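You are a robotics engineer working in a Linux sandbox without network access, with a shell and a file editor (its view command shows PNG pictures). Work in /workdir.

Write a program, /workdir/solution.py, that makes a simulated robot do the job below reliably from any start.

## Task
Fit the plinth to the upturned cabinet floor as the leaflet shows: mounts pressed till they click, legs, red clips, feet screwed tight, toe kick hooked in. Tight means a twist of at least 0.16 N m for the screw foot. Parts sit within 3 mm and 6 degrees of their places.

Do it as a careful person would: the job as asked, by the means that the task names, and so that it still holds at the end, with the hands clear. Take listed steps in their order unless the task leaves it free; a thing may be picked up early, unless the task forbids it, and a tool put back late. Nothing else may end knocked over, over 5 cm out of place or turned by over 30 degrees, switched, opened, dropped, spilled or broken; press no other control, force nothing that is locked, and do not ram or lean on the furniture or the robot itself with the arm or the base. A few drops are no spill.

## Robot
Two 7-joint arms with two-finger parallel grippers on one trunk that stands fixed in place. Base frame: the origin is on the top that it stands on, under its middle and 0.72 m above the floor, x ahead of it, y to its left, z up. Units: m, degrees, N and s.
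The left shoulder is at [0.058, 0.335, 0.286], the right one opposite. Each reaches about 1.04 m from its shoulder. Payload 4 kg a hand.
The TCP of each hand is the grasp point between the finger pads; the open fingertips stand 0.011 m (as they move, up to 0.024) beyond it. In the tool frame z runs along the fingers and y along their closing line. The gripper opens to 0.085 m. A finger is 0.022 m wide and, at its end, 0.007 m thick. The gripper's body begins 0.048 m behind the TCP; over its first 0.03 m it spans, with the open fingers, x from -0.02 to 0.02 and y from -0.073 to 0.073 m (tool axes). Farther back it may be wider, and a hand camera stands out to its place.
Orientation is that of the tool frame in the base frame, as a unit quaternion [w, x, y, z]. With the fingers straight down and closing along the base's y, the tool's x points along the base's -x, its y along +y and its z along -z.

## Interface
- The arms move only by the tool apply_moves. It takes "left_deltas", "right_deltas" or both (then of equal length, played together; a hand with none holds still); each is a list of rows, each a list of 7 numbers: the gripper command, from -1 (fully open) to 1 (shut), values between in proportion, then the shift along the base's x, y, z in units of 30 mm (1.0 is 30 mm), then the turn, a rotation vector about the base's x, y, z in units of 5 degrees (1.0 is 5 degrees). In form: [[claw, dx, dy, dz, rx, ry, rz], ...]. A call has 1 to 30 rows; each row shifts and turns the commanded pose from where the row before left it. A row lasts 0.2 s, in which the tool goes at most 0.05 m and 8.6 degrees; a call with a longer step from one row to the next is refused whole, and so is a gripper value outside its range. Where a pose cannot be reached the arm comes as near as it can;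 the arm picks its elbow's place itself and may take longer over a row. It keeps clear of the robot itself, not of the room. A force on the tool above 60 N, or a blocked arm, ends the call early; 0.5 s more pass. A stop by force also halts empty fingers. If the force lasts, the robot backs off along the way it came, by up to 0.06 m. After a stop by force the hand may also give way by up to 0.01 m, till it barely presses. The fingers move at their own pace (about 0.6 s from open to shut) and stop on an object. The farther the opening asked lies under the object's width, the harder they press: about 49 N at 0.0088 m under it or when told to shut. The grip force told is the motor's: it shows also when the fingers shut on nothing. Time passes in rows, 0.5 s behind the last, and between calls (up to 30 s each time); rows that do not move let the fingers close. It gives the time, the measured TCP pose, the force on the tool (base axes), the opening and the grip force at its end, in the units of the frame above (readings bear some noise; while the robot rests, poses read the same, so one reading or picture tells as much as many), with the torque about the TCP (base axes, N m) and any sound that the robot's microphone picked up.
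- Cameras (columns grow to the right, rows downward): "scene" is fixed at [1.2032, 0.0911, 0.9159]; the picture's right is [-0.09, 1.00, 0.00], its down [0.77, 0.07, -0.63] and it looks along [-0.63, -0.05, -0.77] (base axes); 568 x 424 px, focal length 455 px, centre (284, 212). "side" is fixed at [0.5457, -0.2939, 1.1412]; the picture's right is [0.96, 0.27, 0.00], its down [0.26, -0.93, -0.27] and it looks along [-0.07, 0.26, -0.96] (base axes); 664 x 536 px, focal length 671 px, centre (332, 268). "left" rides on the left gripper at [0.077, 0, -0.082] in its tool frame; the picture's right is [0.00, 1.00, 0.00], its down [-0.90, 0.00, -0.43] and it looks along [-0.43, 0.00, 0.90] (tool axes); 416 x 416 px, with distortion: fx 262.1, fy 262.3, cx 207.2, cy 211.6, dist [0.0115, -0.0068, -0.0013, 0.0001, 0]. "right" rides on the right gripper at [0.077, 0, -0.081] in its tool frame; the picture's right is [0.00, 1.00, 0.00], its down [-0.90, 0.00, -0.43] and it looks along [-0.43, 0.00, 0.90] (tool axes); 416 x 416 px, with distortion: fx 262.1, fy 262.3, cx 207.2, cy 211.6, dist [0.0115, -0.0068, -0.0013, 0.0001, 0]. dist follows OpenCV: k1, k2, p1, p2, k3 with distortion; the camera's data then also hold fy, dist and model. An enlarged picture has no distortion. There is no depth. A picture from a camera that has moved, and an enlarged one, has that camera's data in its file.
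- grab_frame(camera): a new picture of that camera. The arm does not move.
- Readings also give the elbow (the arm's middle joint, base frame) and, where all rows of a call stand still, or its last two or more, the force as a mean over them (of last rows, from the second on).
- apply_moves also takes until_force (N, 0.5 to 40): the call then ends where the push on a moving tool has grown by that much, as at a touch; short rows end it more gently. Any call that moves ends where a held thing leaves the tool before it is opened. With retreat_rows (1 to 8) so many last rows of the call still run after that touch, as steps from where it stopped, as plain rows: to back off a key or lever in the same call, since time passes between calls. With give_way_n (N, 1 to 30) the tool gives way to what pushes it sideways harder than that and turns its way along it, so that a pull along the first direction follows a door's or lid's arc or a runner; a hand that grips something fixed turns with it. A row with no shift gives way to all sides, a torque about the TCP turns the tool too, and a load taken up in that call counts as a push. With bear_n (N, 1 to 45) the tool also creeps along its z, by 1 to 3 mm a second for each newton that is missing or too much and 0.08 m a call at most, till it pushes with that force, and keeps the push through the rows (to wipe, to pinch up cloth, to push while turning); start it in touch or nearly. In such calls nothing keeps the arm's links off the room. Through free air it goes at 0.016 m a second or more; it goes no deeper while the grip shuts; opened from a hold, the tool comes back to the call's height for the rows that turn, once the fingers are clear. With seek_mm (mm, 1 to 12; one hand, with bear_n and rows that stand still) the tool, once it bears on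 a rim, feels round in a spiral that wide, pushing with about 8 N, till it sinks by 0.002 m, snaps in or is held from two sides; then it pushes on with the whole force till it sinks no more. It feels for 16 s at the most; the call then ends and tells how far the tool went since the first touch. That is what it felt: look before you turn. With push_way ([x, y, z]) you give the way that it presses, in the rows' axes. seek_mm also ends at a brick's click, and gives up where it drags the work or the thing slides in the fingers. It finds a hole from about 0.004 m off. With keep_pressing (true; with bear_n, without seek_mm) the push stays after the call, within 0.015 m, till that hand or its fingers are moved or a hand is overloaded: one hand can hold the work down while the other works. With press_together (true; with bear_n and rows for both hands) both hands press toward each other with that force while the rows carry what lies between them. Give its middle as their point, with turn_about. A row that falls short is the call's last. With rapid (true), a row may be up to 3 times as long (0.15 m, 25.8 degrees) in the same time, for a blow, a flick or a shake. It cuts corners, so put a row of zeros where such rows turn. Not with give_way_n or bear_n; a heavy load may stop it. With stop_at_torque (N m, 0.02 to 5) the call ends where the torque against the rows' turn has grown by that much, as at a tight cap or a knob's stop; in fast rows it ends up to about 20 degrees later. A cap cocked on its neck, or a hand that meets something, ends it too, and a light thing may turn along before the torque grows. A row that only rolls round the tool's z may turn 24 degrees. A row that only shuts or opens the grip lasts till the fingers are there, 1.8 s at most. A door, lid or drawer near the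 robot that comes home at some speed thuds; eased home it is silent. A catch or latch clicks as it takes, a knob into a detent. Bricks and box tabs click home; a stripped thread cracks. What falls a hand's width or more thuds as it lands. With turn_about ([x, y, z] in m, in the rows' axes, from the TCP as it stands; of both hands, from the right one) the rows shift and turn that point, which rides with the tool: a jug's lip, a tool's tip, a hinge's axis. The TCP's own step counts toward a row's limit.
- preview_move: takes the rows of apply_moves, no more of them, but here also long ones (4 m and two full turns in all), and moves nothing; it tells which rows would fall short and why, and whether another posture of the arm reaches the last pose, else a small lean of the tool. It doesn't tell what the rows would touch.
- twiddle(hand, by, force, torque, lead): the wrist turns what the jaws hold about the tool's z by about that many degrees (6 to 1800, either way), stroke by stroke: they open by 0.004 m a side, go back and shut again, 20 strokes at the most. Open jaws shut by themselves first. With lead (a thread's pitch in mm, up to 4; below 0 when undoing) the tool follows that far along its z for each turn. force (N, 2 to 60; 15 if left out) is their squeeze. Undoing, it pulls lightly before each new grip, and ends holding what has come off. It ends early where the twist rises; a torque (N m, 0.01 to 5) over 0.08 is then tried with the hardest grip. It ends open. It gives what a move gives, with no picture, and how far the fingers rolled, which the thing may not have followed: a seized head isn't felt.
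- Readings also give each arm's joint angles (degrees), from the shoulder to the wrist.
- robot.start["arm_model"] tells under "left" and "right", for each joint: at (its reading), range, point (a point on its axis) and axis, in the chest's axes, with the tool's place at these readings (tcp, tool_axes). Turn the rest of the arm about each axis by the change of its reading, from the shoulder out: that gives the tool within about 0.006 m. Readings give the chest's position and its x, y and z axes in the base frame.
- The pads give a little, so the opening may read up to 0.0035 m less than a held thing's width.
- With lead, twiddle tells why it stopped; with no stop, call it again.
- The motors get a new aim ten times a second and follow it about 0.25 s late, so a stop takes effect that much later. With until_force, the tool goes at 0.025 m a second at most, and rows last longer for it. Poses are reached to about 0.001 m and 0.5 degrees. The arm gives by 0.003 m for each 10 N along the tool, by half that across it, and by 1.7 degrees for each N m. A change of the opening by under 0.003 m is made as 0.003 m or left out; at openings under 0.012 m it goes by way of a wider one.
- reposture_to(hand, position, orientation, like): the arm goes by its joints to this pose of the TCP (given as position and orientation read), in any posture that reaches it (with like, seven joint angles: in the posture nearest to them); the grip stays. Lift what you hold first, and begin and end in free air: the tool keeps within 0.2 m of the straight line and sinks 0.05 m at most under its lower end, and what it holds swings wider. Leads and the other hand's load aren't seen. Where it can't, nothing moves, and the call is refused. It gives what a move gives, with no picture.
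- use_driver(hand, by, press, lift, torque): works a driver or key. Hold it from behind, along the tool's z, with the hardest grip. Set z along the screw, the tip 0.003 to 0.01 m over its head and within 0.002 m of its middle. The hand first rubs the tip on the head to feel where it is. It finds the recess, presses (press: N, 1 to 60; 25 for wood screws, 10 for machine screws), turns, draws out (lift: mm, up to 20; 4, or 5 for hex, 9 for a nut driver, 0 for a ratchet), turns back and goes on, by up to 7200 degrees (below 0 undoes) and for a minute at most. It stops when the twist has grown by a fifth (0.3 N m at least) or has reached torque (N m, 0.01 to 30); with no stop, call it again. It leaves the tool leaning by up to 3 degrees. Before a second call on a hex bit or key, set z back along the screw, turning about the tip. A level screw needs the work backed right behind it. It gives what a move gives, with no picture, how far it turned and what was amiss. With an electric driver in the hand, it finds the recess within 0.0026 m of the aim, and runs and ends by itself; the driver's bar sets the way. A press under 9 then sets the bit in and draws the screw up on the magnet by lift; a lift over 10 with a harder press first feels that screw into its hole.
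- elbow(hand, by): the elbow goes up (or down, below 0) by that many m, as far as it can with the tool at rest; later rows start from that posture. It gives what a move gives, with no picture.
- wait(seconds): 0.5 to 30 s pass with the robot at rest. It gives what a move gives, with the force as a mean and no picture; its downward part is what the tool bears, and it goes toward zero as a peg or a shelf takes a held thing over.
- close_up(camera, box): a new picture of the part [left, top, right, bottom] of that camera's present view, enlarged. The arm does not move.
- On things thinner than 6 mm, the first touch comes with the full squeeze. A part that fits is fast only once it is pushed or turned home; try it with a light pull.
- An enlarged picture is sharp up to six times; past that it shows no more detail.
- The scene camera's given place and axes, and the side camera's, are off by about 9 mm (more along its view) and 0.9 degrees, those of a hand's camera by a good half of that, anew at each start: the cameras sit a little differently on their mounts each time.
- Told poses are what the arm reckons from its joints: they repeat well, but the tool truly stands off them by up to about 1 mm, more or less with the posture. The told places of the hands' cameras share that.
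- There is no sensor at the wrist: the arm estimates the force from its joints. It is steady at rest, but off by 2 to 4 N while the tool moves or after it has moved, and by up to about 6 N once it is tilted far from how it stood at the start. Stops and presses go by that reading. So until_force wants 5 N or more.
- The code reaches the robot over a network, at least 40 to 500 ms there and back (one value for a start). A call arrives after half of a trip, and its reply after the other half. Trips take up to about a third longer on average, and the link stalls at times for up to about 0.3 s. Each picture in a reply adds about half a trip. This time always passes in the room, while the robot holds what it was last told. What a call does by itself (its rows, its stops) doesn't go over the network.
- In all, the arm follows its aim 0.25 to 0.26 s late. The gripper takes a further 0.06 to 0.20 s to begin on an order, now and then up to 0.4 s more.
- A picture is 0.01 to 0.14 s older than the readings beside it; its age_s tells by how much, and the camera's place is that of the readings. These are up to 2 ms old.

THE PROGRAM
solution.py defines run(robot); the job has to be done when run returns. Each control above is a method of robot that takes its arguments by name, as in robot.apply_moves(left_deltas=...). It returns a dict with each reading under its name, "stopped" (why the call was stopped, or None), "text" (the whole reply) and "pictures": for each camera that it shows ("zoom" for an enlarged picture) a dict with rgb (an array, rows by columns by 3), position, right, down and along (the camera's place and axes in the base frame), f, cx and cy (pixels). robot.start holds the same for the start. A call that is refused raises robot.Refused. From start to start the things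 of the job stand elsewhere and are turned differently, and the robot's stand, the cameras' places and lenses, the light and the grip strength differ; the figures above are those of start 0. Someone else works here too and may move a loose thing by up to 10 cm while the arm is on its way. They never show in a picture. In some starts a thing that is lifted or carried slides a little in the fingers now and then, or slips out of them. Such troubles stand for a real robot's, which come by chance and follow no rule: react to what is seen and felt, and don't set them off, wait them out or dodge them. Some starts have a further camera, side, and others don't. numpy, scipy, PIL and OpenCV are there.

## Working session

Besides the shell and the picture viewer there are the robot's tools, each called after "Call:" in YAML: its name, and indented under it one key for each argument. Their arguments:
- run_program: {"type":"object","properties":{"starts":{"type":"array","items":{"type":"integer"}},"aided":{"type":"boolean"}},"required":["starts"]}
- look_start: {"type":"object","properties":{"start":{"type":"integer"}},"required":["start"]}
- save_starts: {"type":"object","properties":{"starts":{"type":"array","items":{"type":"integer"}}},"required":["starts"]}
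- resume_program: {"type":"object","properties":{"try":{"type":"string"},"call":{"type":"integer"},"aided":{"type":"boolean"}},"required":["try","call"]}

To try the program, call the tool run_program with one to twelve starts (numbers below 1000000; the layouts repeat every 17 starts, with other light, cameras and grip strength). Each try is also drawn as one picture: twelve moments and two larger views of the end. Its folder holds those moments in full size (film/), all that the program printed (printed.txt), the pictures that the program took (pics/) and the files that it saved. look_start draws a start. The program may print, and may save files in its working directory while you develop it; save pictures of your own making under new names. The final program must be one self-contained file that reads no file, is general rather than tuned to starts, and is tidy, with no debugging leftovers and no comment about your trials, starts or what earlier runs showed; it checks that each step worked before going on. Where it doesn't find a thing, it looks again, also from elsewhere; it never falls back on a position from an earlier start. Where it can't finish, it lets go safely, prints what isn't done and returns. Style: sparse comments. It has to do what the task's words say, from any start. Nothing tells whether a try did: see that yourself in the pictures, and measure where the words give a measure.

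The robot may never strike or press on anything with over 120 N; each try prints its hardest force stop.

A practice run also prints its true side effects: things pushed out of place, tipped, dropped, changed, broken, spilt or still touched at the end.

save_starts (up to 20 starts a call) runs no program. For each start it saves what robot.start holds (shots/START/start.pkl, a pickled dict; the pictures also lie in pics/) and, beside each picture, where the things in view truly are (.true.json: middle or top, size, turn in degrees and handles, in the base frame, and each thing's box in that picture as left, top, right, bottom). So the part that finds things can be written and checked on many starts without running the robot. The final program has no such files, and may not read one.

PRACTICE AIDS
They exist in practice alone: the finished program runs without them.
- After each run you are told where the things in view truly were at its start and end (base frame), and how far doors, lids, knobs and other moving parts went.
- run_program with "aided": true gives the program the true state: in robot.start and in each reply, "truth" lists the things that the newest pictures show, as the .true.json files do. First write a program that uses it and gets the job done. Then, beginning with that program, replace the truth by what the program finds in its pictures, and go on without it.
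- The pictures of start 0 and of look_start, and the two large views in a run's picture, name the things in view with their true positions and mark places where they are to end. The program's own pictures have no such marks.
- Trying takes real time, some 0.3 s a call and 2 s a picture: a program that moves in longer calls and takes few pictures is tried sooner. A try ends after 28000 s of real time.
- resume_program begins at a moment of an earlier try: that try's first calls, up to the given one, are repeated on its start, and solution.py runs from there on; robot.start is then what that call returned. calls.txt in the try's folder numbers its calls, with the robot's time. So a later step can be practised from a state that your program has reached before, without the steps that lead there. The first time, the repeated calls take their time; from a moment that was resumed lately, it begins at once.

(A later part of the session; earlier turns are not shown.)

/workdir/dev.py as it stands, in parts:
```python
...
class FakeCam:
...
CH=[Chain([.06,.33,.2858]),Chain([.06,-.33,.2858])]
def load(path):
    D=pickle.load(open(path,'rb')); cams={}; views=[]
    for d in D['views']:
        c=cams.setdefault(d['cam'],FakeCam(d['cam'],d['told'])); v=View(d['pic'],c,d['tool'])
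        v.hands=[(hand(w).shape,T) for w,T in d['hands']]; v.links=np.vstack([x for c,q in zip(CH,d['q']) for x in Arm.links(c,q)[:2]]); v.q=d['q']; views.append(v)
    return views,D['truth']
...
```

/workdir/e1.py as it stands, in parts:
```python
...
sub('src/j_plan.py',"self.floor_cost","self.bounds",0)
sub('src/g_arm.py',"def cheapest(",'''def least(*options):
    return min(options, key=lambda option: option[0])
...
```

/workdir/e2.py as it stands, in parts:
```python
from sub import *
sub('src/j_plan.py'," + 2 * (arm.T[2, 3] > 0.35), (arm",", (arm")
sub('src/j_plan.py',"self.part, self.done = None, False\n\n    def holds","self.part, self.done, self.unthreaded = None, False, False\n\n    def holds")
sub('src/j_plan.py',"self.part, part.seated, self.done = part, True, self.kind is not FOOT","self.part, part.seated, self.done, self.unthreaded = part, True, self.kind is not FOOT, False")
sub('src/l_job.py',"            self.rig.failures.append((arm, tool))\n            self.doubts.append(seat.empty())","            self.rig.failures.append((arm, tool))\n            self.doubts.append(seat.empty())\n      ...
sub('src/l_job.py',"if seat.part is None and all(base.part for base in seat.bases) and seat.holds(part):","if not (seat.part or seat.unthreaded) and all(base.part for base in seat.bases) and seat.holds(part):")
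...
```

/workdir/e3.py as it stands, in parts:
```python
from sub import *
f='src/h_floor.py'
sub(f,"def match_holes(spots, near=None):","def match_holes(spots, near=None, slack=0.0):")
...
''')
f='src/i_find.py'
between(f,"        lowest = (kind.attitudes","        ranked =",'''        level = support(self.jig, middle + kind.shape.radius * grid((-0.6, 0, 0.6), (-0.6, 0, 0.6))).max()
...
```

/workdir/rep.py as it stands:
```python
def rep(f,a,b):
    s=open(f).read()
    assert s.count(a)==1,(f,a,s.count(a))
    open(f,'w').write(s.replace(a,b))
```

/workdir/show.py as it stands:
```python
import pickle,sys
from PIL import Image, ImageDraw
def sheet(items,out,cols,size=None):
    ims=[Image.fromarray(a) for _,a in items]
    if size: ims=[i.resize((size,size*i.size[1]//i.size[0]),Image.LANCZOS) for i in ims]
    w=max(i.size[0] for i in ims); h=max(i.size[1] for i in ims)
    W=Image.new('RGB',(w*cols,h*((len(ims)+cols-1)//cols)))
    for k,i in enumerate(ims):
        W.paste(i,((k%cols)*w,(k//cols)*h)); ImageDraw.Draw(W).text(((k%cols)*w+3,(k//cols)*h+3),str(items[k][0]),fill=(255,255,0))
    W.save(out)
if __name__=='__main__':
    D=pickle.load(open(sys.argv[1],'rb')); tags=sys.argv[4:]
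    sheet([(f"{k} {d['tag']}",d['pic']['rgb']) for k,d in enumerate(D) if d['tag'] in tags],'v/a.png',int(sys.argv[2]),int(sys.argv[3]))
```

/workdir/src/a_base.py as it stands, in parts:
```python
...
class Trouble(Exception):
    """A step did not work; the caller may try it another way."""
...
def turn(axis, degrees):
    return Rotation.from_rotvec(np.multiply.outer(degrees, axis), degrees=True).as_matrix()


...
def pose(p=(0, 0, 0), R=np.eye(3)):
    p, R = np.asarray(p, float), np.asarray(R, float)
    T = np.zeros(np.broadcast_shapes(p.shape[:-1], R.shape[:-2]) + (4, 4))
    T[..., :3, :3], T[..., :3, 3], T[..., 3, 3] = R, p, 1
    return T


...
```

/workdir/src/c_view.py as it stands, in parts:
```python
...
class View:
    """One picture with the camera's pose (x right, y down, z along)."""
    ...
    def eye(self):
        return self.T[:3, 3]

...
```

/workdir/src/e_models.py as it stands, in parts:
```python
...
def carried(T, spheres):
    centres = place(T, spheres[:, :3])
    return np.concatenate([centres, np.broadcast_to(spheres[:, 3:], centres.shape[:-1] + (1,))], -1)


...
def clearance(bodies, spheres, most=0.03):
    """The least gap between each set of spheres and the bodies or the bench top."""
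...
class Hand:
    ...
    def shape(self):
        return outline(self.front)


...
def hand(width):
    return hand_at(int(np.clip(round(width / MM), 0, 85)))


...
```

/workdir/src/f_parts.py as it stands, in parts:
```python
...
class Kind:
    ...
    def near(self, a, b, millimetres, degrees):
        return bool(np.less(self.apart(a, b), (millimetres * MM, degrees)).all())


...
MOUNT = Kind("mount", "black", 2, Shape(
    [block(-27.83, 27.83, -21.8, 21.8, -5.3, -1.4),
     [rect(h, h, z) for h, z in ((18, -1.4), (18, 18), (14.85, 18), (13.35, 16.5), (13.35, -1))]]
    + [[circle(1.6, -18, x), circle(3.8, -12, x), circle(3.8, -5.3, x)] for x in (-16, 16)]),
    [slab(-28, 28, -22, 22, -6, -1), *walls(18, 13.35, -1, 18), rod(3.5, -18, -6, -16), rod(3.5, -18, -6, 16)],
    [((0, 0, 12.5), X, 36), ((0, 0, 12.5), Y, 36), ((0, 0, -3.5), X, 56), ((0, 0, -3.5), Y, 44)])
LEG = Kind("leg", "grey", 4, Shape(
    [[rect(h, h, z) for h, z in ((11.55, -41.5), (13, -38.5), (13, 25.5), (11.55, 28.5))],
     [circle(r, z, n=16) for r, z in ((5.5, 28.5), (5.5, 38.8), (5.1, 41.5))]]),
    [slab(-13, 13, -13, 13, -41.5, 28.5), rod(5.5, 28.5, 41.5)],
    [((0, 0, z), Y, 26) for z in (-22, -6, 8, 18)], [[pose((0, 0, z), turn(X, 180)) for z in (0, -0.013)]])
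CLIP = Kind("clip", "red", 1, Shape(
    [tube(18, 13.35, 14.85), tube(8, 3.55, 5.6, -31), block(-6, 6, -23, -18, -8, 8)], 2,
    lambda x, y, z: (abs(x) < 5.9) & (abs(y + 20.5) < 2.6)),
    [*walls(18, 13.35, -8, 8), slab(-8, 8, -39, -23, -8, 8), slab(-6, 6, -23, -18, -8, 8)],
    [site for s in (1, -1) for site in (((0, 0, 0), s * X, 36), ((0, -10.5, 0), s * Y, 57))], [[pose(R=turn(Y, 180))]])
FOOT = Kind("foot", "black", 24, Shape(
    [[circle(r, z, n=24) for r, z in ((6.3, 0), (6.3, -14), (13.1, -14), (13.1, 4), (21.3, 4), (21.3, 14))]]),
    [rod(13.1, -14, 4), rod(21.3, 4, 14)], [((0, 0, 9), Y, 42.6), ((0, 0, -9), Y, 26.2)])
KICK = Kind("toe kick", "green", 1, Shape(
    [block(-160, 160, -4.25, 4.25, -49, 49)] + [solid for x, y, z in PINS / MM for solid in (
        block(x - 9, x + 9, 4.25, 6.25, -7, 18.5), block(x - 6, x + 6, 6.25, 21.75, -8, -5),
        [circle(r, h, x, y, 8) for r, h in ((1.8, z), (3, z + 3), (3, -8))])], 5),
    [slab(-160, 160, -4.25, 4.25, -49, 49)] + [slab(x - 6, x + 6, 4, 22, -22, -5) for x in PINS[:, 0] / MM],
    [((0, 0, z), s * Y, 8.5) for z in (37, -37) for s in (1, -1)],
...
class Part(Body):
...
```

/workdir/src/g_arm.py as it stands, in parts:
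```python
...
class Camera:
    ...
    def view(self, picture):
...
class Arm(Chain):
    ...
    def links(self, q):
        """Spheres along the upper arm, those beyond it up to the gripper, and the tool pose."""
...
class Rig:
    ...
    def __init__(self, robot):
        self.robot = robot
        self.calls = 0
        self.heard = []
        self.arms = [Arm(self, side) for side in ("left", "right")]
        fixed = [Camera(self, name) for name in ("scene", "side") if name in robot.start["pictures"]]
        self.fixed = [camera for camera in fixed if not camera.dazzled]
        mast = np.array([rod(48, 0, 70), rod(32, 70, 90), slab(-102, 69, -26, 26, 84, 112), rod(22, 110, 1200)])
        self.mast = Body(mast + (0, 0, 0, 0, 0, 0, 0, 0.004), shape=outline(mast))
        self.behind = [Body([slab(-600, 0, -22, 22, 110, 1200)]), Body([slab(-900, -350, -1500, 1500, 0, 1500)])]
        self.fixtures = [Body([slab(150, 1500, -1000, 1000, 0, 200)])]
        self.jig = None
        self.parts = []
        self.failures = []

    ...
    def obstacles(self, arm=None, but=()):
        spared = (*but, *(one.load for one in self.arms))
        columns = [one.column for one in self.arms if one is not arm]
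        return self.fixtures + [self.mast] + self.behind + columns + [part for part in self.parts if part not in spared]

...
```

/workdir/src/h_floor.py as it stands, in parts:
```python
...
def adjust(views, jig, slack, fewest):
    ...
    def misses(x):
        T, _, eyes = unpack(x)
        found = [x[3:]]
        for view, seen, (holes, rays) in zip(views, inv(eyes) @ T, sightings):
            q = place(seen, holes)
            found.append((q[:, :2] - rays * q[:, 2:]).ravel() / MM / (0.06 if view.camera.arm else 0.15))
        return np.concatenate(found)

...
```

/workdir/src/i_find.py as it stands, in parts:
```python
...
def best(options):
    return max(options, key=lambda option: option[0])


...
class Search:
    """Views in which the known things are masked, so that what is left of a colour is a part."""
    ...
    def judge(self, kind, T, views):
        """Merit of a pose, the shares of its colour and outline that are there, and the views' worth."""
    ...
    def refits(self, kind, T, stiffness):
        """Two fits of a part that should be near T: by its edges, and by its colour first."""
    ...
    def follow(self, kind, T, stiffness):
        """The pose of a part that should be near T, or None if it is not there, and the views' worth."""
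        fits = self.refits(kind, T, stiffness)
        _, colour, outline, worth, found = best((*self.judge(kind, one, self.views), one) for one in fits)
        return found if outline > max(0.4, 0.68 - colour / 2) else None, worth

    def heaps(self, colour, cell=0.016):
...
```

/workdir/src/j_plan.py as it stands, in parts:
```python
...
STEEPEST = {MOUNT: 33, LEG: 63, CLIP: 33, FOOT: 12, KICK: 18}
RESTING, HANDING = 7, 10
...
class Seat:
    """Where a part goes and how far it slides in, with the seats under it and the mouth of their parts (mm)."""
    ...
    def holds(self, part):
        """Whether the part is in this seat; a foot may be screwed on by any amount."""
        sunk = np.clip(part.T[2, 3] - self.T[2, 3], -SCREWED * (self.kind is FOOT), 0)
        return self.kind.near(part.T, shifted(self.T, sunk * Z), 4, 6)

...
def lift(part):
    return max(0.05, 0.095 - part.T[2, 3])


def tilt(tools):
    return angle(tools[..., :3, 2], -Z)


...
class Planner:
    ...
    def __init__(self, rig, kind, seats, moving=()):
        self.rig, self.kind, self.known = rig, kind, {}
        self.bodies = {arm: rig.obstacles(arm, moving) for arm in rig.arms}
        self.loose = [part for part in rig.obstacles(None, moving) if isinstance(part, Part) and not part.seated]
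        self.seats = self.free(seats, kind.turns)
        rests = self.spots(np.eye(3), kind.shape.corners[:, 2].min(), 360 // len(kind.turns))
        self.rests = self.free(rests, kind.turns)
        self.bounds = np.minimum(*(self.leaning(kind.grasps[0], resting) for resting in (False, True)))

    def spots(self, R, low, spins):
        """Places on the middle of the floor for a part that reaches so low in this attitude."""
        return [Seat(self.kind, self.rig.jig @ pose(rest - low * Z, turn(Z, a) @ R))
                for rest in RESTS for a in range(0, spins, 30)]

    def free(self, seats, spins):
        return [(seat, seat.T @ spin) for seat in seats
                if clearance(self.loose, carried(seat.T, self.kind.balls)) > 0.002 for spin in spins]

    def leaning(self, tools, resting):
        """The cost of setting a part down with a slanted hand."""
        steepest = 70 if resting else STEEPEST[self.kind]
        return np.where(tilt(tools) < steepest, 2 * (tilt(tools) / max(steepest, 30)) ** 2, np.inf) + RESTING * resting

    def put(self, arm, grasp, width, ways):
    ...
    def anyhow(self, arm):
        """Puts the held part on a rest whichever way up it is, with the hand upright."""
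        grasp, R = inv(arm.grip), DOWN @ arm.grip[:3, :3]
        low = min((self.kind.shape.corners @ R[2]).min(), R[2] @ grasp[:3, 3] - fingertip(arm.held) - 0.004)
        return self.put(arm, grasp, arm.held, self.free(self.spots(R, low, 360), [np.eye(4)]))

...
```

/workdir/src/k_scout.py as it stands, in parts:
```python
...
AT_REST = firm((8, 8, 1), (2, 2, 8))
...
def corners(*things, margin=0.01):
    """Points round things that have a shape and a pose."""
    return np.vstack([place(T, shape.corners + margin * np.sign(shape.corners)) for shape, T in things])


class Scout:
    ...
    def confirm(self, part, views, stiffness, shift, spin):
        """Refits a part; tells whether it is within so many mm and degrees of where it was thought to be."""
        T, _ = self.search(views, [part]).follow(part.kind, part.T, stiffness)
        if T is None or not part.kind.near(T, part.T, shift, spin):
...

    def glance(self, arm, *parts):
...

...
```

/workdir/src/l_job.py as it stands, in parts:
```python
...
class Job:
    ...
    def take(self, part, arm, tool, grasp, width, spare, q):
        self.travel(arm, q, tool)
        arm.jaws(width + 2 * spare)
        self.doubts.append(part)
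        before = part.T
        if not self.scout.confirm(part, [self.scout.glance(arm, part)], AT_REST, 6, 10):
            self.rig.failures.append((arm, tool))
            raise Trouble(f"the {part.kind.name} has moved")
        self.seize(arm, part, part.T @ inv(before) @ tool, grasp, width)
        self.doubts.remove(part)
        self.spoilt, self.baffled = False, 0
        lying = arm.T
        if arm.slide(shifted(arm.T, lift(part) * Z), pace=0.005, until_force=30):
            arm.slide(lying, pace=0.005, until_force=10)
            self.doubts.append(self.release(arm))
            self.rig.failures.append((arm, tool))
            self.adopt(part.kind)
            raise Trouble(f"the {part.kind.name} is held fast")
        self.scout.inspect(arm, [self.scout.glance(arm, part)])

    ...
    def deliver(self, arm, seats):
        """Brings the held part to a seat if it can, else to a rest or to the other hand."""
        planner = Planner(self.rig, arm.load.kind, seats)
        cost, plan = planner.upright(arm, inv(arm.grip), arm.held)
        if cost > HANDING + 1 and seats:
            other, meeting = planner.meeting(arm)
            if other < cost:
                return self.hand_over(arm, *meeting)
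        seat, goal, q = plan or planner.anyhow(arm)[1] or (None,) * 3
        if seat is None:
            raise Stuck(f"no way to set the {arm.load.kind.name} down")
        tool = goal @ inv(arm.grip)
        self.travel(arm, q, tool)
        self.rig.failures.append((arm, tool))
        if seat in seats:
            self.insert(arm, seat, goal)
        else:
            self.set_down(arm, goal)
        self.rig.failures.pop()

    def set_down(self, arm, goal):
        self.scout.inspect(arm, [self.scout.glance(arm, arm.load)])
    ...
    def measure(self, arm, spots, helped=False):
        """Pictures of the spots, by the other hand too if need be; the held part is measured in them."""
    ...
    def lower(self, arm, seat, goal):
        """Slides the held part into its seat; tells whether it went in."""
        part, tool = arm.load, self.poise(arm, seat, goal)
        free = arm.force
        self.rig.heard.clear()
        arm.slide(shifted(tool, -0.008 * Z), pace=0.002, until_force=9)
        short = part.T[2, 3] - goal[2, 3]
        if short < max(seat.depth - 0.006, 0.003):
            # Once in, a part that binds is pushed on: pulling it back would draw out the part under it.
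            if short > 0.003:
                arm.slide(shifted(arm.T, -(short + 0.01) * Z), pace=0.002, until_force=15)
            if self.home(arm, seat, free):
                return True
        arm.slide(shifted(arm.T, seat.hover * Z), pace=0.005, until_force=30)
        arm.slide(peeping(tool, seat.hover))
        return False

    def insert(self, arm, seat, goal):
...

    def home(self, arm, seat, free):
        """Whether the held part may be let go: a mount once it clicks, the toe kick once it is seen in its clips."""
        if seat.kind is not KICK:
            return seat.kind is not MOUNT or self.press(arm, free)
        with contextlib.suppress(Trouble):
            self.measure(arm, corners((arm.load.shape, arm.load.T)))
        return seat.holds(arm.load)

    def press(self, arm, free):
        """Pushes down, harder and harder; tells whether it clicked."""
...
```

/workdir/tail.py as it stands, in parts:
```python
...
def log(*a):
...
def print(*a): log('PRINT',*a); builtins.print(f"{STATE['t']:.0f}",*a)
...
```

View /workdir/v/a.png

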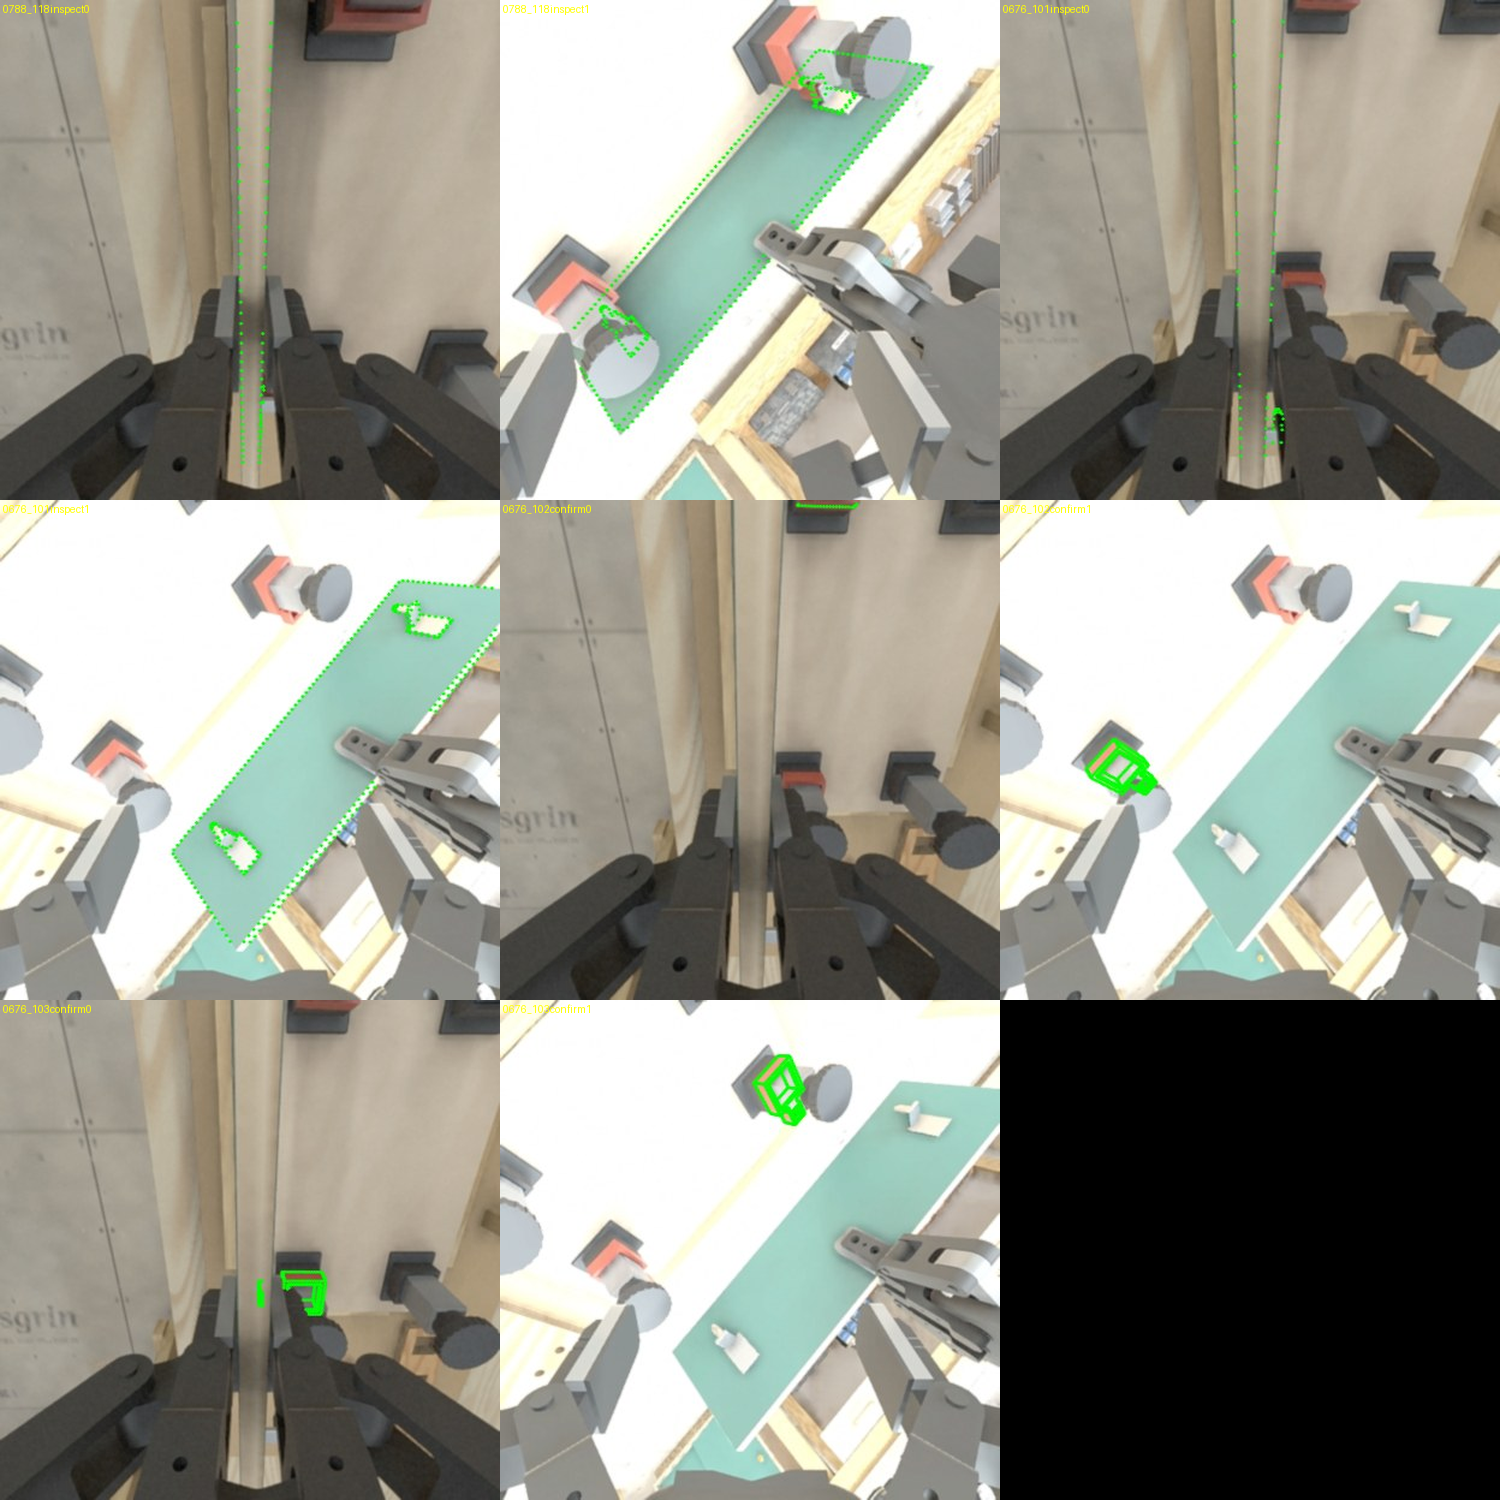

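```bash
cd /workdir && grep -v "==" runs/027_start2021/log.txt | awk -F'[][s ]' '($2>3150 && $2<3325) || ($2>4240 && $2<4420)' | grep -v "NONE col 0.9\|NONE col 1.0" | cut -c1-170 | head -60; grep "== " runs/027_start2021/log.txt | tail -n 3; awk -F'[][s ]' '$2>3290 && $2<3321' runs/027_start2021/mycalls.txt | grep -v close_up | cut -c1-200 | head -20
```

```text
[3158s #1432]   inspect toe kick ok col 0.04 out 0.95 w 0.9 moved [ 0.3  0.3 -6.9] [-0.2  0.3 -0.5] cpu 5 err [ 0.4 -0.2 -6.2] tilt 0.4/0 yaw 0.2
[3180s #1440]   inspect toe kick ok col 0.04 out 0.95 w 0.9 moved [-0.3 -0.6  6.4] [0.3 0.2 0.4] cpu 5 err [-0.  -0.3  0.3] tilt 0.7/1 yaw 0.4
[3180s #1440]   confirm clip NONE col 0.03 out 0.59 w 0.3 moved [-0.  -0.6 -0.2] [0.  0.2 0. ] err [ 0.2 -0.1 -0.1] tilt 0.7/0 yaw -1.1
[3180s #1440]   confirm clip ok col -0.06 out 0.76 w 0.0 moved [ 0.7 -1.2  0. ] [-0.   0.2  0.1] err [ 0.8 -1.   0.4] tilt 0.1/0 yaw -2.1
[3180s #1440] audit 2
[3201s #1452]   confirm clip NONE col 0.00 out 0.61 w 0.3 moved [0.2 0.2 0.1] [-0.   0.1  0.3] err [0.5 0.7 0.2] tilt 0.6/0 yaw -0.8
[3201s #1452]   confirm clip ok col 0.00 out 0.77 w 0.3 moved [-1.1  1.1  0.2] [-0.2 -0.1  1.2] err [-0.1  0.2  0.7] tilt 0.3/0 yaw -0.9
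[3208s #1458]   confirm clip NONE col 0.00 out 0.62 w 0.3 moved [0.2 0.3 0.1] [-0.  -0.1  0.5] err [0.5 0.9 0.3] tilt 0.5/0 yaw -0.6
[3217s #1464]   confirm clip NONE col 0.00 out 0.66 w 0.4 moved [0.1 0.2 0.2] [0.1 0.1 0.5] err [0.4 0.8 0.3] tilt 0.7/0 yaw -0.6
[3217s #1464] PRINT Trying again: a clip is not seen in its place.
[3249s #1470] set_down right
[3254s #1473]   contact 0.4  [-0.3 -0. ]
[3257s #1477]   confirm toe kick ok col 0.99 out 0.83 w 0.8 moved [ 0.5 -0.7 -0. ] [ 0.7 -0.5 -0. ] err [ 0.1 -0.6  0.2] tilt 1.2/0 yaw 0.2
[3257s #1477] rescan [-114.8  -44.3   64.2]
[3280s #1514] update cpu 2 missing 0 gone [] new []
[3307s #1519]   confirm toe kick ok col 0.99 out 0.85 w 0.9 moved [ 0.  -0.6 -0. ] [ 0.8 -0.4 -0.1] err [ 0.1 -0.2  0. ] tilt 1.0/0 yaw -0.1
[3307s #1519] seize right toe kick at [ 0.1 69.6 81. ] tilt 1 grasp tilt 0 width 8
[3318s #1525] PRINT Trying again: no clear way for the right arm.
[3320s #1526] PRINT Trying again: no clear way for the right arm.
[3322s #1527] PRINT Trying again: no clear way for the right arm.
[3324s #1528] PRINT Trying again: no clear way for the right arm.
[4247s #2054]   confirm toe kick NONE col -0.00 out 0.45 w 0.9 moved [0.2 0.1 0.2] [-0.8  0.6  0. ] err [-0.3 -0.4  0.2] tilt 0.9/0 yaw -0.2
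[4247s #2054] PRINT Trying again: the toe kick has moved.
[4247s #2054] rescan [-0.  11.2 81.1]
[4279s #2092] update cpu 1 missing 0 gone [] new []
[4302s #2097]   confirm toe kick ok col 0.99 out 0.82 w 0.8 moved [ 0.4  0.4 -0. ] [-0.6  0.3 -0.1] err [-0.1 -0.2 -0.2] tilt 0.6/0 yaw -0.3
[4302s #2097] seize right toe kick at [ 0.5 11.2 80.8] tilt 1 grasp tilt 0 width 8
[4315s #2105] set_down right
[4320s #2108]   contact 0.2  [-0.2  0.3]
[4324s #2112]   confirm toe kick ok col 0.99 out 0.83 w 0.8 moved [-0.4 -0.4 -0.1] [ 0.1  0.2 -0.2] err [-0.2  0.4  0.1] tilt 0.4/0 yaw -0.2
[4333s #2117]   confirm toe kick ok col 0.99 out 0.81 w 0.8 moved [ 0.1  0.1 -0.1] [-0.3 -0.1 -0. ] err [-0.1  0.5 -0.1] tilt 0.5/0 yaw -0.3
[4333s #2117] seize right toe kick at [-0.5 10.3 80.9] tilt 1 grasp tilt 0 width 8
[4346s #2125] set_down right
[4351s #2128]   contact -0.3  [ 0.4 -0.3]
[4355s #2132]   confirm toe kick ok col 0.97 out 0.80 w 0.7 moved [-0.8 -0.2 -0.1] [ 0.1  0.3 -0.1] err [-0.1  0.9 -0.4] tilt 0.6/0 yaw -0.2
[4364s #2137]   confirm toe kick ok col 0.99 out 0.82 w 0.8 moved [ 0.5 -0.1 -0. ] [-0.7  0.  -0. ] err [ 0.4  0.8 -0.6] tilt 1.0/0 yaw -0.2
[4364s #2137] seize right toe kick at [-0.5  9.5 80.5] tilt 1 grasp tilt 0 width 8
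[4378s #2145] set_down right
[4382s #2148]   contact -0.4  [-0.1  0.1]
[4386s #2152]   confirm toe kick ok col 0.99 out 0.84 w 0.8 moved [-0.1 -0.5 -0.1] [ 0.1  0.2 -0.2] err [ 0.1 -0.1 -0.5] tilt 0.5/0 yaw -0.1
[4395s #2157]   confirm toe kick ok col 0.99 out 0.82 w 0.8 moved [ 0.   0.1 -0.1] [-0.4  0.   0. ] err [ 0.1  0.  -0.6] tilt 0.9/0 yaw -0.1
[4395s #2157] seize right toe kick at [-0.6  9.8 80.4] tilt 1 grasp tilt 0 width 8
[4410s #2166] set_down right
[4414s #2169]   contact -0.3  [ 0.3 -0.3]
[4418s #2173]   confirm toe kick ok col 0.98 out 0.77 w 0.8 moved [ 0.5  0.  -0.1] [ 0.2  0.2 -0.2] err [ 0.1  0.  -0.5] tilt 0.5/0 yaw -0.1
[5801s #3045] == real 8402 cpu 831 rss 499
[5815s #3056] == real 8419 cpu 832 rss 499
[5834s #3066] == real 8444 cpu 837 rss 499
[3291s #1515]    wait  {}  
[3291s #1515] == real 5278 cpu 439 rss 499
[3304s #1516]    reposture_to right {} p [  1.   69.8 220. ] F [1.3 1.2 0.1] w 84.8 q [ 44.  35.  -2.  74.   2.  71. 147.]  
[3305s #1517]    wait  {}  
[3307s #1518]    apply_moves right {} p [  0.8  69.7 219.9] F [1.3 1.1 0.3] w 26.5 q [ 44.  35.  -2.  74.   2.  71. 147.]  
[3307s #1519]   confirm toe kick ok col 0.99 out 0.85 w 0.9 moved [ 0.  -0.6 -0. ] [ 0.8 -0.4 -0.1] err [ 0.1 -0.2  0. ] tilt 1.0/0 yaw -0.1
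[3307s #1519] seize right toe kick at [ 0.1 69.6 81. ] tilt 1 grasp tilt 0 width 8
[3308s #1520]    apply_moves right {} p [ -1.8  68.4 215. ] F [ 1.2  1.5 -0.6] w 26.5 q [ 44.  34.  -2.  76.   2.  69. 146.]  
[3312s #1521]    apply_moves right {'until_force': 10} p [ -0.5  69.7 139.2] F [ 0.9 -1.8  0.3] w 26.5 q [ 44.  39.  -1.  83.   2.  58. 147.]  
[3313s #1522]    apply_moves right {} p [ -0.5  69.8 139.5] F [ 1.  -2.   0.6] w 8.8 q [ 44.  39.  -1.  83.   2.  58. 147.]  
[3316s #1523]    apply_moves right {'until_force': 30} p [  0.   70.2 189.8] F [ 1.3 -0.4 -0.9] w 8.8 q [ 44.  36.  -2.  79.   2.  65. 147.]  
[3316s #1524]   inspect toe kick NONE col 0.97 out 0.82 w 0.4 moved [0. 0. 0.] [0. 0. 0.] cpu 0 err [-0.3  0.2  0.2] tilt 1.0/0 yaw 0.0
[3318s #1525]    wait  {}  
[3318s #1525] == real 5307 cpu 444 rss 499
[3318s #1525] PRINT Trying again: no clear way for the right arm.
[3320s #1526]    wait  {}  
[3320s #1526] == real 5310 cpu 445 rss 499
[3320s #1526] PRINT Trying again: no clear way for the right arm.
```

```bash
cd /workdir && grep -n "def " dev.py | tail -n 6; cat > t30.py <<'EOF'
from dev import *
from PIL import Image
def shade(f): return np.log(np.percentile(np.array(Image.open(f).convert('RGB')).reshape(-1,3),6,axis=0)+4)
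for r in sorted(glob.glob('runs/022_*')+glob.glob('runs/027_start89')+glob.glob('runs/027_start2011')):
    c=sorted(glob.glob(r+'/c0*.pkl'))[0]; cams=pickle.load(open(c,'rb'))['cams']
    l,rt=shade(r+'/pics/000_left.png'),shade(r+'/pics/000_right.png')
    print(r,'shade diff',(rt-l).round(2),'board diff',None if cams['right'][1] is None else (cams['right'][1]-cams['left'][1]).round(2),cams['left'][1].round(2))
EOF
python3 t30.py
```

```text
17:def load(path):
23:def u8(v): return np.clip(v.rgb,0,255).astype(np.uint8)
25:def survey(s):
29:def crops(views,items,centre,r=.06,size=230,mask=None):
44:def loadp(path):
55:def restore(path,qs,widths=None):
runs/022_start68 shade diff [0.06 0.04 0.  ] board diff [0.15 0.12 0.09] [4.8  4.55 4.14]
runs/022_start69 shade diff [0.22 0.19 0.18] board diff [-0.02 -0.03 -0.05] [5.16 5.   4.7 ]
runs/022_start71 shade diff [0.15 0.13 0.16] board diff [0.1  0.1  0.12] [4.92 4.65 4.26]
runs/022_start76 shade diff [0.11 0.1  0.07] board diff [ 0.02 -0.01  0.  ] [4.93 4.73 4.37]
runs/022_start77 shade diff [-0.12 -0.16 -0.19] board diff [ 0.01  0.02 -0.01] [5.08 4.83 4.52]
runs/022_start80 shade diff [-0.1  -0.05 -0.06] board diff [-0.13 -0.1  -0.11] [5.11 4.9  4.54]
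runs/022_start82 shade diff [-0.09 -0.03  0.04] board diff [-0.08 -0.03 -0.01] [5.12 4.9  4.54]
runs/022_start83 shade diff [-0.17 -0.11 -0.13] board diff [-0.02  0.05  0.02] [5.11 4.84 4.47]
runs/027_start2011 shade diff [0.06 0.07 0.09] board diff [0.01 0.   0.03] [5.02 4.8  4.37]
runs/027_start89 shade diff [1.13 1.17 1.23] board diff None [4.85 4.65 4.33]
```

```bash
cd /workdir && sed -n 44,75p dev.py; cat > t31.py <<'EOF'
from dev import *
import re
def loadv(path,gain):
    D=pickle.load(open(path,'rb')); views=[]
    for d in D['views']:
        c=FakeCam(d['cam'],d['told']); c.mount=d['mount']; c.board=d['board']; c.real=d['board'] is None
        if c.real:
            if gain is None: c.dazzled=True
            else: c.board=BOARD+gain
        v=View({**d['pic'],'rgb':cv2.imdecode(d['pic']['rgb'],1)},c,d['tool'])
        v.hands=[(hand(w).shape,T) for w,T in d['hands']]; v.links=np.vstack([x for ch,q in zip(CH,d['q']) for x in Arm.links(ch,q)[:2]]); views.append(v)
    return views,D
KINDS={k.name:k for k in (MOUNT,LEG,CLIP,FOOT,KICK)}
run=sys.argv[1]; cams=pickle.load(open(sorted(glob.glob(run+'/c0*.pkl'))[0],'rb'))['cams']
BOARD=cams['left'][1] if cams['left'][1] is not None else cams['right'][1]
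for p in sorted(glob.glob(run+'/p*confirm.pkl'))[:int(sys.argv[2])]:
    views,D=loadv(p,None)
    if not any(v.camera.real for v in views): continue
    k=KINDS[D['kind']]; out=[]
    for gain in (None,.9,1.17):
        views,D=loadv(p,gain); s=Search(views,D['jig'],[Part(KINDS[n],T) for n,T in D['known']])
        fits=s.refits(k,D['T'],D['stiffness']); m,col,ol,w,P=best((*s.judge(k,T,views),T) for T in fits)
        out.append(f"{'ok' if ol>max(.4,.68-col/2) else 'NO'} c{col:5.2f} o{ol:.2f} d{np.linalg.norm(P[:3,3]-D['found'][:3,3])*1e3:.1f}")
    print(p.split('/')[-1][:-11],k.name,len(views),' | '.join(out))
EOF
python3 t31.py runs/027_start89 75; python3 t31.py runs/027_start87 30
```

```text
def loadp(path):
    D=pickle.load(open(path,'rb')); cams={}; views=[]
    for d in D['views']:
        c=cams.setdefault(d['cam'],FakeCam(d['cam'],d['told'])); c.mount=d['mount']; c.board=d['board']
        v=View({**d['pic'],'rgb':cv2.imdecode(d['pic']['rgb'],1)},c,d['tool'])
        v.hands=[(hand(w).shape,T) for w,T in d['hands']]; v.links=np.vstack([x for c,q in zip(CH,d['q']) for x in Arm.links(c,q)[:2]]); v.q=d['q']; views.append(v)
    D['views']=views
    return D
import os
if os.path.exists('/workdir/data/grasps.pkl'):
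    for _n,_g in pickle.load(open('/workdir/data/grasps.pkl','rb')).items(): KINDS[_n].__dict__['grasps']=_g
def restore(path,qs,widths=None):
    C=pickle.load(open(path,'rb'))
    class Fake:
        start=C['start']
        class Refused(Exception): pass
    job=Job(Fake()); rig=job.rig; rig.jig=C['jig']; rig.calls=C['calls']
    for c in rig.fixed+[a.camera for a in rig.arms]:
        if c.name in C['cams']: c.mount,c.board=C['cams'][c.name]
    rig.fixtures=[Body(s,T,(LEAFLET.shape if len(s)==1 else outline(s)) if sh else None) for s,T,sh in C['fixtures']]
    for n,T,seated in C['parts']: rig.parts.append(Part(KINDS[n],T)); rig.parts[-1].seated=seated
    job.seats=layout(rig.jig)
    for s,(i,done) in zip(job.seats,C['seats']): s.part,s.done=None if i is None else rig.parts[i],done
    for k,(a,(claw,i,grip,held)) in enumerate(zip(rig.arms,C['arms'])):
        a.claw,a.load,a.grip,a.held=claw,None if i is None else rig.parts[i],grip,held
        a.q=np.array(qs[k] if qs else C['q'][k],float); a.T=a.aim=a.forward(a.q)[2]; a.width=held if a.load else .06
    return job
p0597_89 foot 1 NO c 0.00 o0.67 d0.0 | ok c 0.99 o0.70 d0.4 | ok c 0.99 o0.70 d0.4
p0611_92 leg 1 NO c 0.00 o0.18 d0.0 | NO c 1.00 o0.08 d14.2 | NO c 1.00 o0.08 d14.2
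p0636_95 foot 1 ok c 0.00 o0.79 d0.0 | ok c 0.97 o0.82 d0.3 | ok c 0.99 o0.79 d0.0
p0676_102 clip 2 NO c 0.03 o0.57 d0.0 | NO c-0.83 o0.71 d0.5 | NO c-0.83 o0.71 d0.5
p0676_103 clip 2 ok c 0.06 o0.70 d0.0 | ok c 0.45 o0.78 d0.9 | ok c 0.45 o0.78 d0.9
p0690_104 clip 2 NO c 0.00 o0.45 d0.0 | NO c-0.39 o0.45 d0.0 | NO c-0.39 o0.45 d0.0
p0690_105 clip 2 ok c 0.00 o0.73 d0.0 | ok c 0.54 o0.73 d0.0 | ok c 0.54 o0.73 d0.0
p0696_106 clip 3 NO c 0.00 o0.56 d0.0 | NO c-0.30 o0.56 d0.0 | NO c-0.30 o0.56 d0.0
p0703_107 clip 4 NO c 0.00 o0.50 d0.0 | NO c-0.23 o0.58 d1.4 | NO c-0.23 o0.58 d1.4
p0775_114 clip 2 ok c 0.24 o0.59 d0.0 | NO c-0.29 o0.59 d0.0 | NO c-0.29 o0.59 d0.0
p0775_115 clip 2 ok c 0.04 o0.69 d0.0 | ok c 0.56 o0.73 d0.8 | ok c 0.56 o0.73 d0.8
p0798_120 clip 2 ok c 0.17 o0.74 d0.0 | NO c-0.38 o0.74 d0.0 | NO c-0.38 o0.74 d0.0
p0798_121 clip 2 ok c 0.05 o0.79 d0.0 | ok c 0.54 o0.84 d0.8 | ok c 0.54 o0.84 d0.8
p0821_126 clip 2 ok c 0.33 o0.72 d0.0 | NO c-0.14 o0.72 d0.0 | NO c-0.14 o0.72 d0.0
p0821_127 clip 2 ok c 0.01 o0.68 d0.0 | ok c 0.43 o0.74 d0.8 | ok c 0.43 o0.74 d0.8
p0323_40 leg 1 NO c 0.00 o0.49 d0.0 | NO c 0.82 o0.23 d12.7 | ok c 0.78 o0.49 d0.0
p0372_41 leg 1 NO c 0.00 o0.15 d0.0 | NO c 0.92 o0.15 d0.0 | NO c 0.94 o0.15 d0.0
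p0422_42 leg 1 NO c 0.00 o0.61 d0.0 | ok c 0.59 o0.61 d0.0 | ok c 0.75 o0.61 d0.0
p0469_43 leg 1 NO c 0.00 o0.19 d0.0 | NO c 0.89 o0.19 d0.0 | NO c 0.92 o0.19 d0.0
p0516_44 leg 1 NO c 0.00 o0.43 d0.0 | NO c 0.82 o0.39 d13.1 | NO c 0.80 o0.27 d3.7
p0564_45 leg 1 NO c 0.00 o0.23 d0.0 | NO c 0.92 o0.25 d2.4 | NO c 0.94 o0.26 d2.5
p0612_46 leg 1 NO c 0.00 o0.48 d0.0 | ok c 0.63 o0.48 d0.0 | ok c 0.81 o0.48 d0.0
p0659_47 leg 1 NO c 0.00 o0.24 d0.0 | NO c 0.88 o0.24 d0.0 | NO c 0.92 o0.24 d0.0
p0706_48 leg 1 NO c 0.00 o0.48 d0.0 | NO c 0.83 o0.23 d10.9 | ok c 0.78 o0.48 d0.0
p0756_49 leg 1 NO c 0.00 o0.21 d0.0 | NO c 0.92 o0.20 d3.9 | NO c 0.92 o0.21 d0.0
p0805_50 leg 1 NO c 0.00 o0.57 d0.0 | ok c 0.61 o0.57 d0.0 | ok c 0.74 o0.57 d0.0
p0852_51 leg 1 NO c 0.00 o0.25 d0.0 | NO c 0.88 o0.25 d0.0 | NO c 0.91 o0.25 d0.0
p0899_52 leg 1 NO c 0.00 o0.29 d0.0 | NO c 0.95 o0.23 d3.8 | NO c 0.99 o0.23 d3.3
```

```bash
cd /workdir && sed -n '/^class Part/,$p' src/f_parts.py && python3 - <<'EOF'
from rep import rep
# calibration with no holes in sight
rep('src/h_floor.py','        found = [x[3:]]\n','        found = [x[:3] / 1000, x[3:]]\n')
# edges only
rep('src/i_find.py','''        return found if outline > max(0.4, 0.68 - colour / 2) else None, worth
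''','''        dazzled = any(view.camera.dazzled for view in self.views)
        return found if outline > 0.4 and (dazzled or outline + colour / 2 > 0.68) else None, worth
''')
# rests
rep('src/j_plan.py','''        self.loose = [part for part in rig.obstacles(None, moving) if isinstance(part, Part) and not part.seated]
        self.seats = self.free(seats, kind.turns)
        rests = self.spots(np.eye(3), kind.shape.corners[:, 2].min(), 360 // len(kind.turns))
        self.rests = self.free(rests, kind.turns)
''','''        self.parts = [part for part in rig.obstacles(None, moving) if isinstance(part, Part)]
        self.seats = self.free(seats, kind.turns, [part for part in self.parts if not part.seated])
        self.rests = self.spots(np.eye(3), kind.shape.corners[:, 2].min(), kind.turns)
''')
rep('src/j_plan.py','''        """Places on the middle of the floor for a part that reaches so low in this attitude."""
        return [Seat(self.kind, self.rig.jig @ pose(rest - low * Z, turn(Z, a) @ R))
                for rest in RESTS for a in range(0, spins, 30)]

    def free(self, seats, spins):
        return [(seat, seat.T @ spin) for seat in seats
                if clearance(self.loose, carried(seat.T, self.kind.balls)) > 0.002 for spin in spins]
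''','''        """Free places on the middle of the floor for a part that reaches so low in this attitude."""
        hover = 115 if self.kind is KICK else 45
        rests = [Seat(self.kind, self.rig.jig @ pose(rest - low * Z, turn(Z, a) @ R), hover=hover)
                 for rest in RESTS for a in range(0, 360 // len(spins), 30)]
        return self.free(rests, spins, self.parts)

    def free(self, seats, spins, parts):
        return [(seat, seat.T @ spin) for seat in seats
                if clearance(parts, carried(seat.T, self.kind.balls)) > 0.002 for spin in spins]
''')
rep('src/j_plan.py','self.free(self.spots(R, low, 360), [np.eye(4)]))','self.spots(R, low, [np.eye(4)]))')
rep('src/j_plan.py','''    return max(0.05, 0.095 - part.T[2, 3])
''','''    return max(0.05, (0.2 if part.kind is KICK else 0.095) - part.T[2, 3])
''')
rep('src/j_plan.py','''        """The cost of setting a part down with a slanted hand."""
        steepest = 70 if resting else STEEPEST[self.kind]
        return np.where(tilt(tools) < steepest, 2 * (tilt(tools) / max(steepest, 30)) ** 2, np.inf) + RESTING * resting
''','''        """The cost of setting a part down with a slanted hand; each rest makes the next one dearer."""
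        steepest, detour = (70, RESTING + 2 * self.rig.rested) if resting else (STEEPEST[self.kind], 0)
        return np.where(tilt(tools) < steepest, 2 * (tilt(tools) / max(steepest, 30)) ** 2, np.inf) + detour
''')
rep('src/g_arm.py','''        self.calls = 0
''','''        self.calls = self.rested = 0
''')
rep('src/l_job.py','''            self.insert(arm, seat, goal)
        else:
            self.set_down(arm, goal)
''','''            self.insert(arm, seat, goal)
            self.rig.rested = 0
        else:
            self.set_down(arm, goal)
            self.rig.rested += 1
''')
# trust a repeated search
rep('src/l_job.py','''        before = part.T
        if not self.scout.confirm(part, [self.scout.glance(arm, part)], AT_REST, 6, 10):
            self.rig.failures.append((arm, tool))
            raise Trouble(f"the {part.kind.name} has moved")
''','''        before = part.T
        found_again = part.unseen is not None and part.kind.near(before, part.unseen, 3, 5)
        if not self.scout.confirm(part, [self.scout.glance(arm, part)], AT_REST, 6, 10) and not found_again:
            part.unseen = before
            self.rig.failures.append((arm, tool))
            raise Trouble(f"the {part.kind.name} is not seen where it was")
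''')
# kick: sideways offset only
rep('src/l_job.py','self.home(arm, seat, free)','self.home(arm, goal, free)')
rep('src/l_job.py','''    def home(self, arm, seat, free):
        """Whether the held part may be let go: a mount once it clicks, the toe kick once it is seen in its clips."""
        if seat.kind is not KICK:
            return seat.kind is not MOUNT or self.press(arm, free)
        with contextlib.suppress(Trouble):
            self.measure(arm, corners((arm.load.shape, arm.load.T)))
        return seat.holds(arm.load)
''','''    def home(self, arm, goal, free):
        """Whether a part that is down may be let go: a mount must click, the toe kick not stand beside its clips."""
        part = arm.load
        if part.kind is not KICK:
            return part.kind is not MOUNT or self.press(arm, free)
        with contextlib.suppress(Trouble):
            self.measure(arm, corners((part.shape, part.T)))
        return np.linalg.norm(part.T[:2, 3] - goal[:2, 3]) < 0.005
''')
EOF
grep -n "self.loose\b" src/j_plan.py; awk 'length>120' src/*.py
```

```text
class Part(Body):
    def __init__(self, kind, T):
        super().__init__(kind.solids, T, kind.shape)
        self.kind = kind
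        self.seated = False
```

```bash
cd /workdir && ls && cat cat.sh && wc -l src/* && grep -n "seated = False\|unseen" src/*.py
```

```text
all7.sh
bright.py
bright0.py
cal_an.py
cat.sh
clean_020.py
clean_023.py
data
dev.py
e1.py
e2.py
e3.py
edit1.py
edit2.py
edit3.py
exp1.py
exp2.py
exp3.py
exp4.py
exp5.py
exp6.py
exp7.py
geo_cal.py
geo_jig.py
geo_parts.py
geo_parts2.py
kin2.py
kin_an.py
lib0.py
mem.log
mont.py
mt.py
o1.txt
o2.txt
opt.txt
pics
prep.py
rep.py
runs
sh.py
shots
show.py
solution.py
src
src_bak4
src_bak5
src_bak6
src_bak7
start0
sub.py
t1.py
t10.py
t11.py
t12.py
t13.py
t14.py
t15.py
t16.py
t17.py
t18.py
t19.py
t2.py
t20.py
t21.py
t22.py
t23.py
t24.py
t25.py
t26.py
t27.py
t28.py
t29.py
t3.py
t30.py
t31.py
t4.py
t5.py
t6.py
t7.py
t8.py
t9.py
tab.py
tail.py
v
x1.py
xraw.py
#!/bin/bash
# usage: cat.sh [tail files]: builds solution.py from src/ plus the given files
python3 - "$@" <<'PY'
import glob,sys
parts=[open(f).read().strip('\n') for f in sorted(glob.glob('/workdir/src/*.py'))+sys.argv[1:]]
open('/workdir/solution.py','w').write('\n\n\n'.join(parts)+'\n')
PY
    78 src/a_base.py
    86 src/b_shape.py
   151 src/c_view.py
    73 src/d_chain.py
   123 src/e_models.py
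   103 src/f_parts.py
   407 src/g_arm.py
   105 src/h_floor.py
   252 src/i_find.py
   224 src/j_plan.py
   141 src/k_scout.py
   405 src/l_job.py
  2148 total
src/f_parts.py:103:        self.seated = False
src/j_plan.py:29:        part.seated = False
src/l_job.py:60:        found_again = part.unseen is not None and part.kind.near(before, part.unseen, 3, 5)
src/l_job.py:62:            part.unseen = before
```

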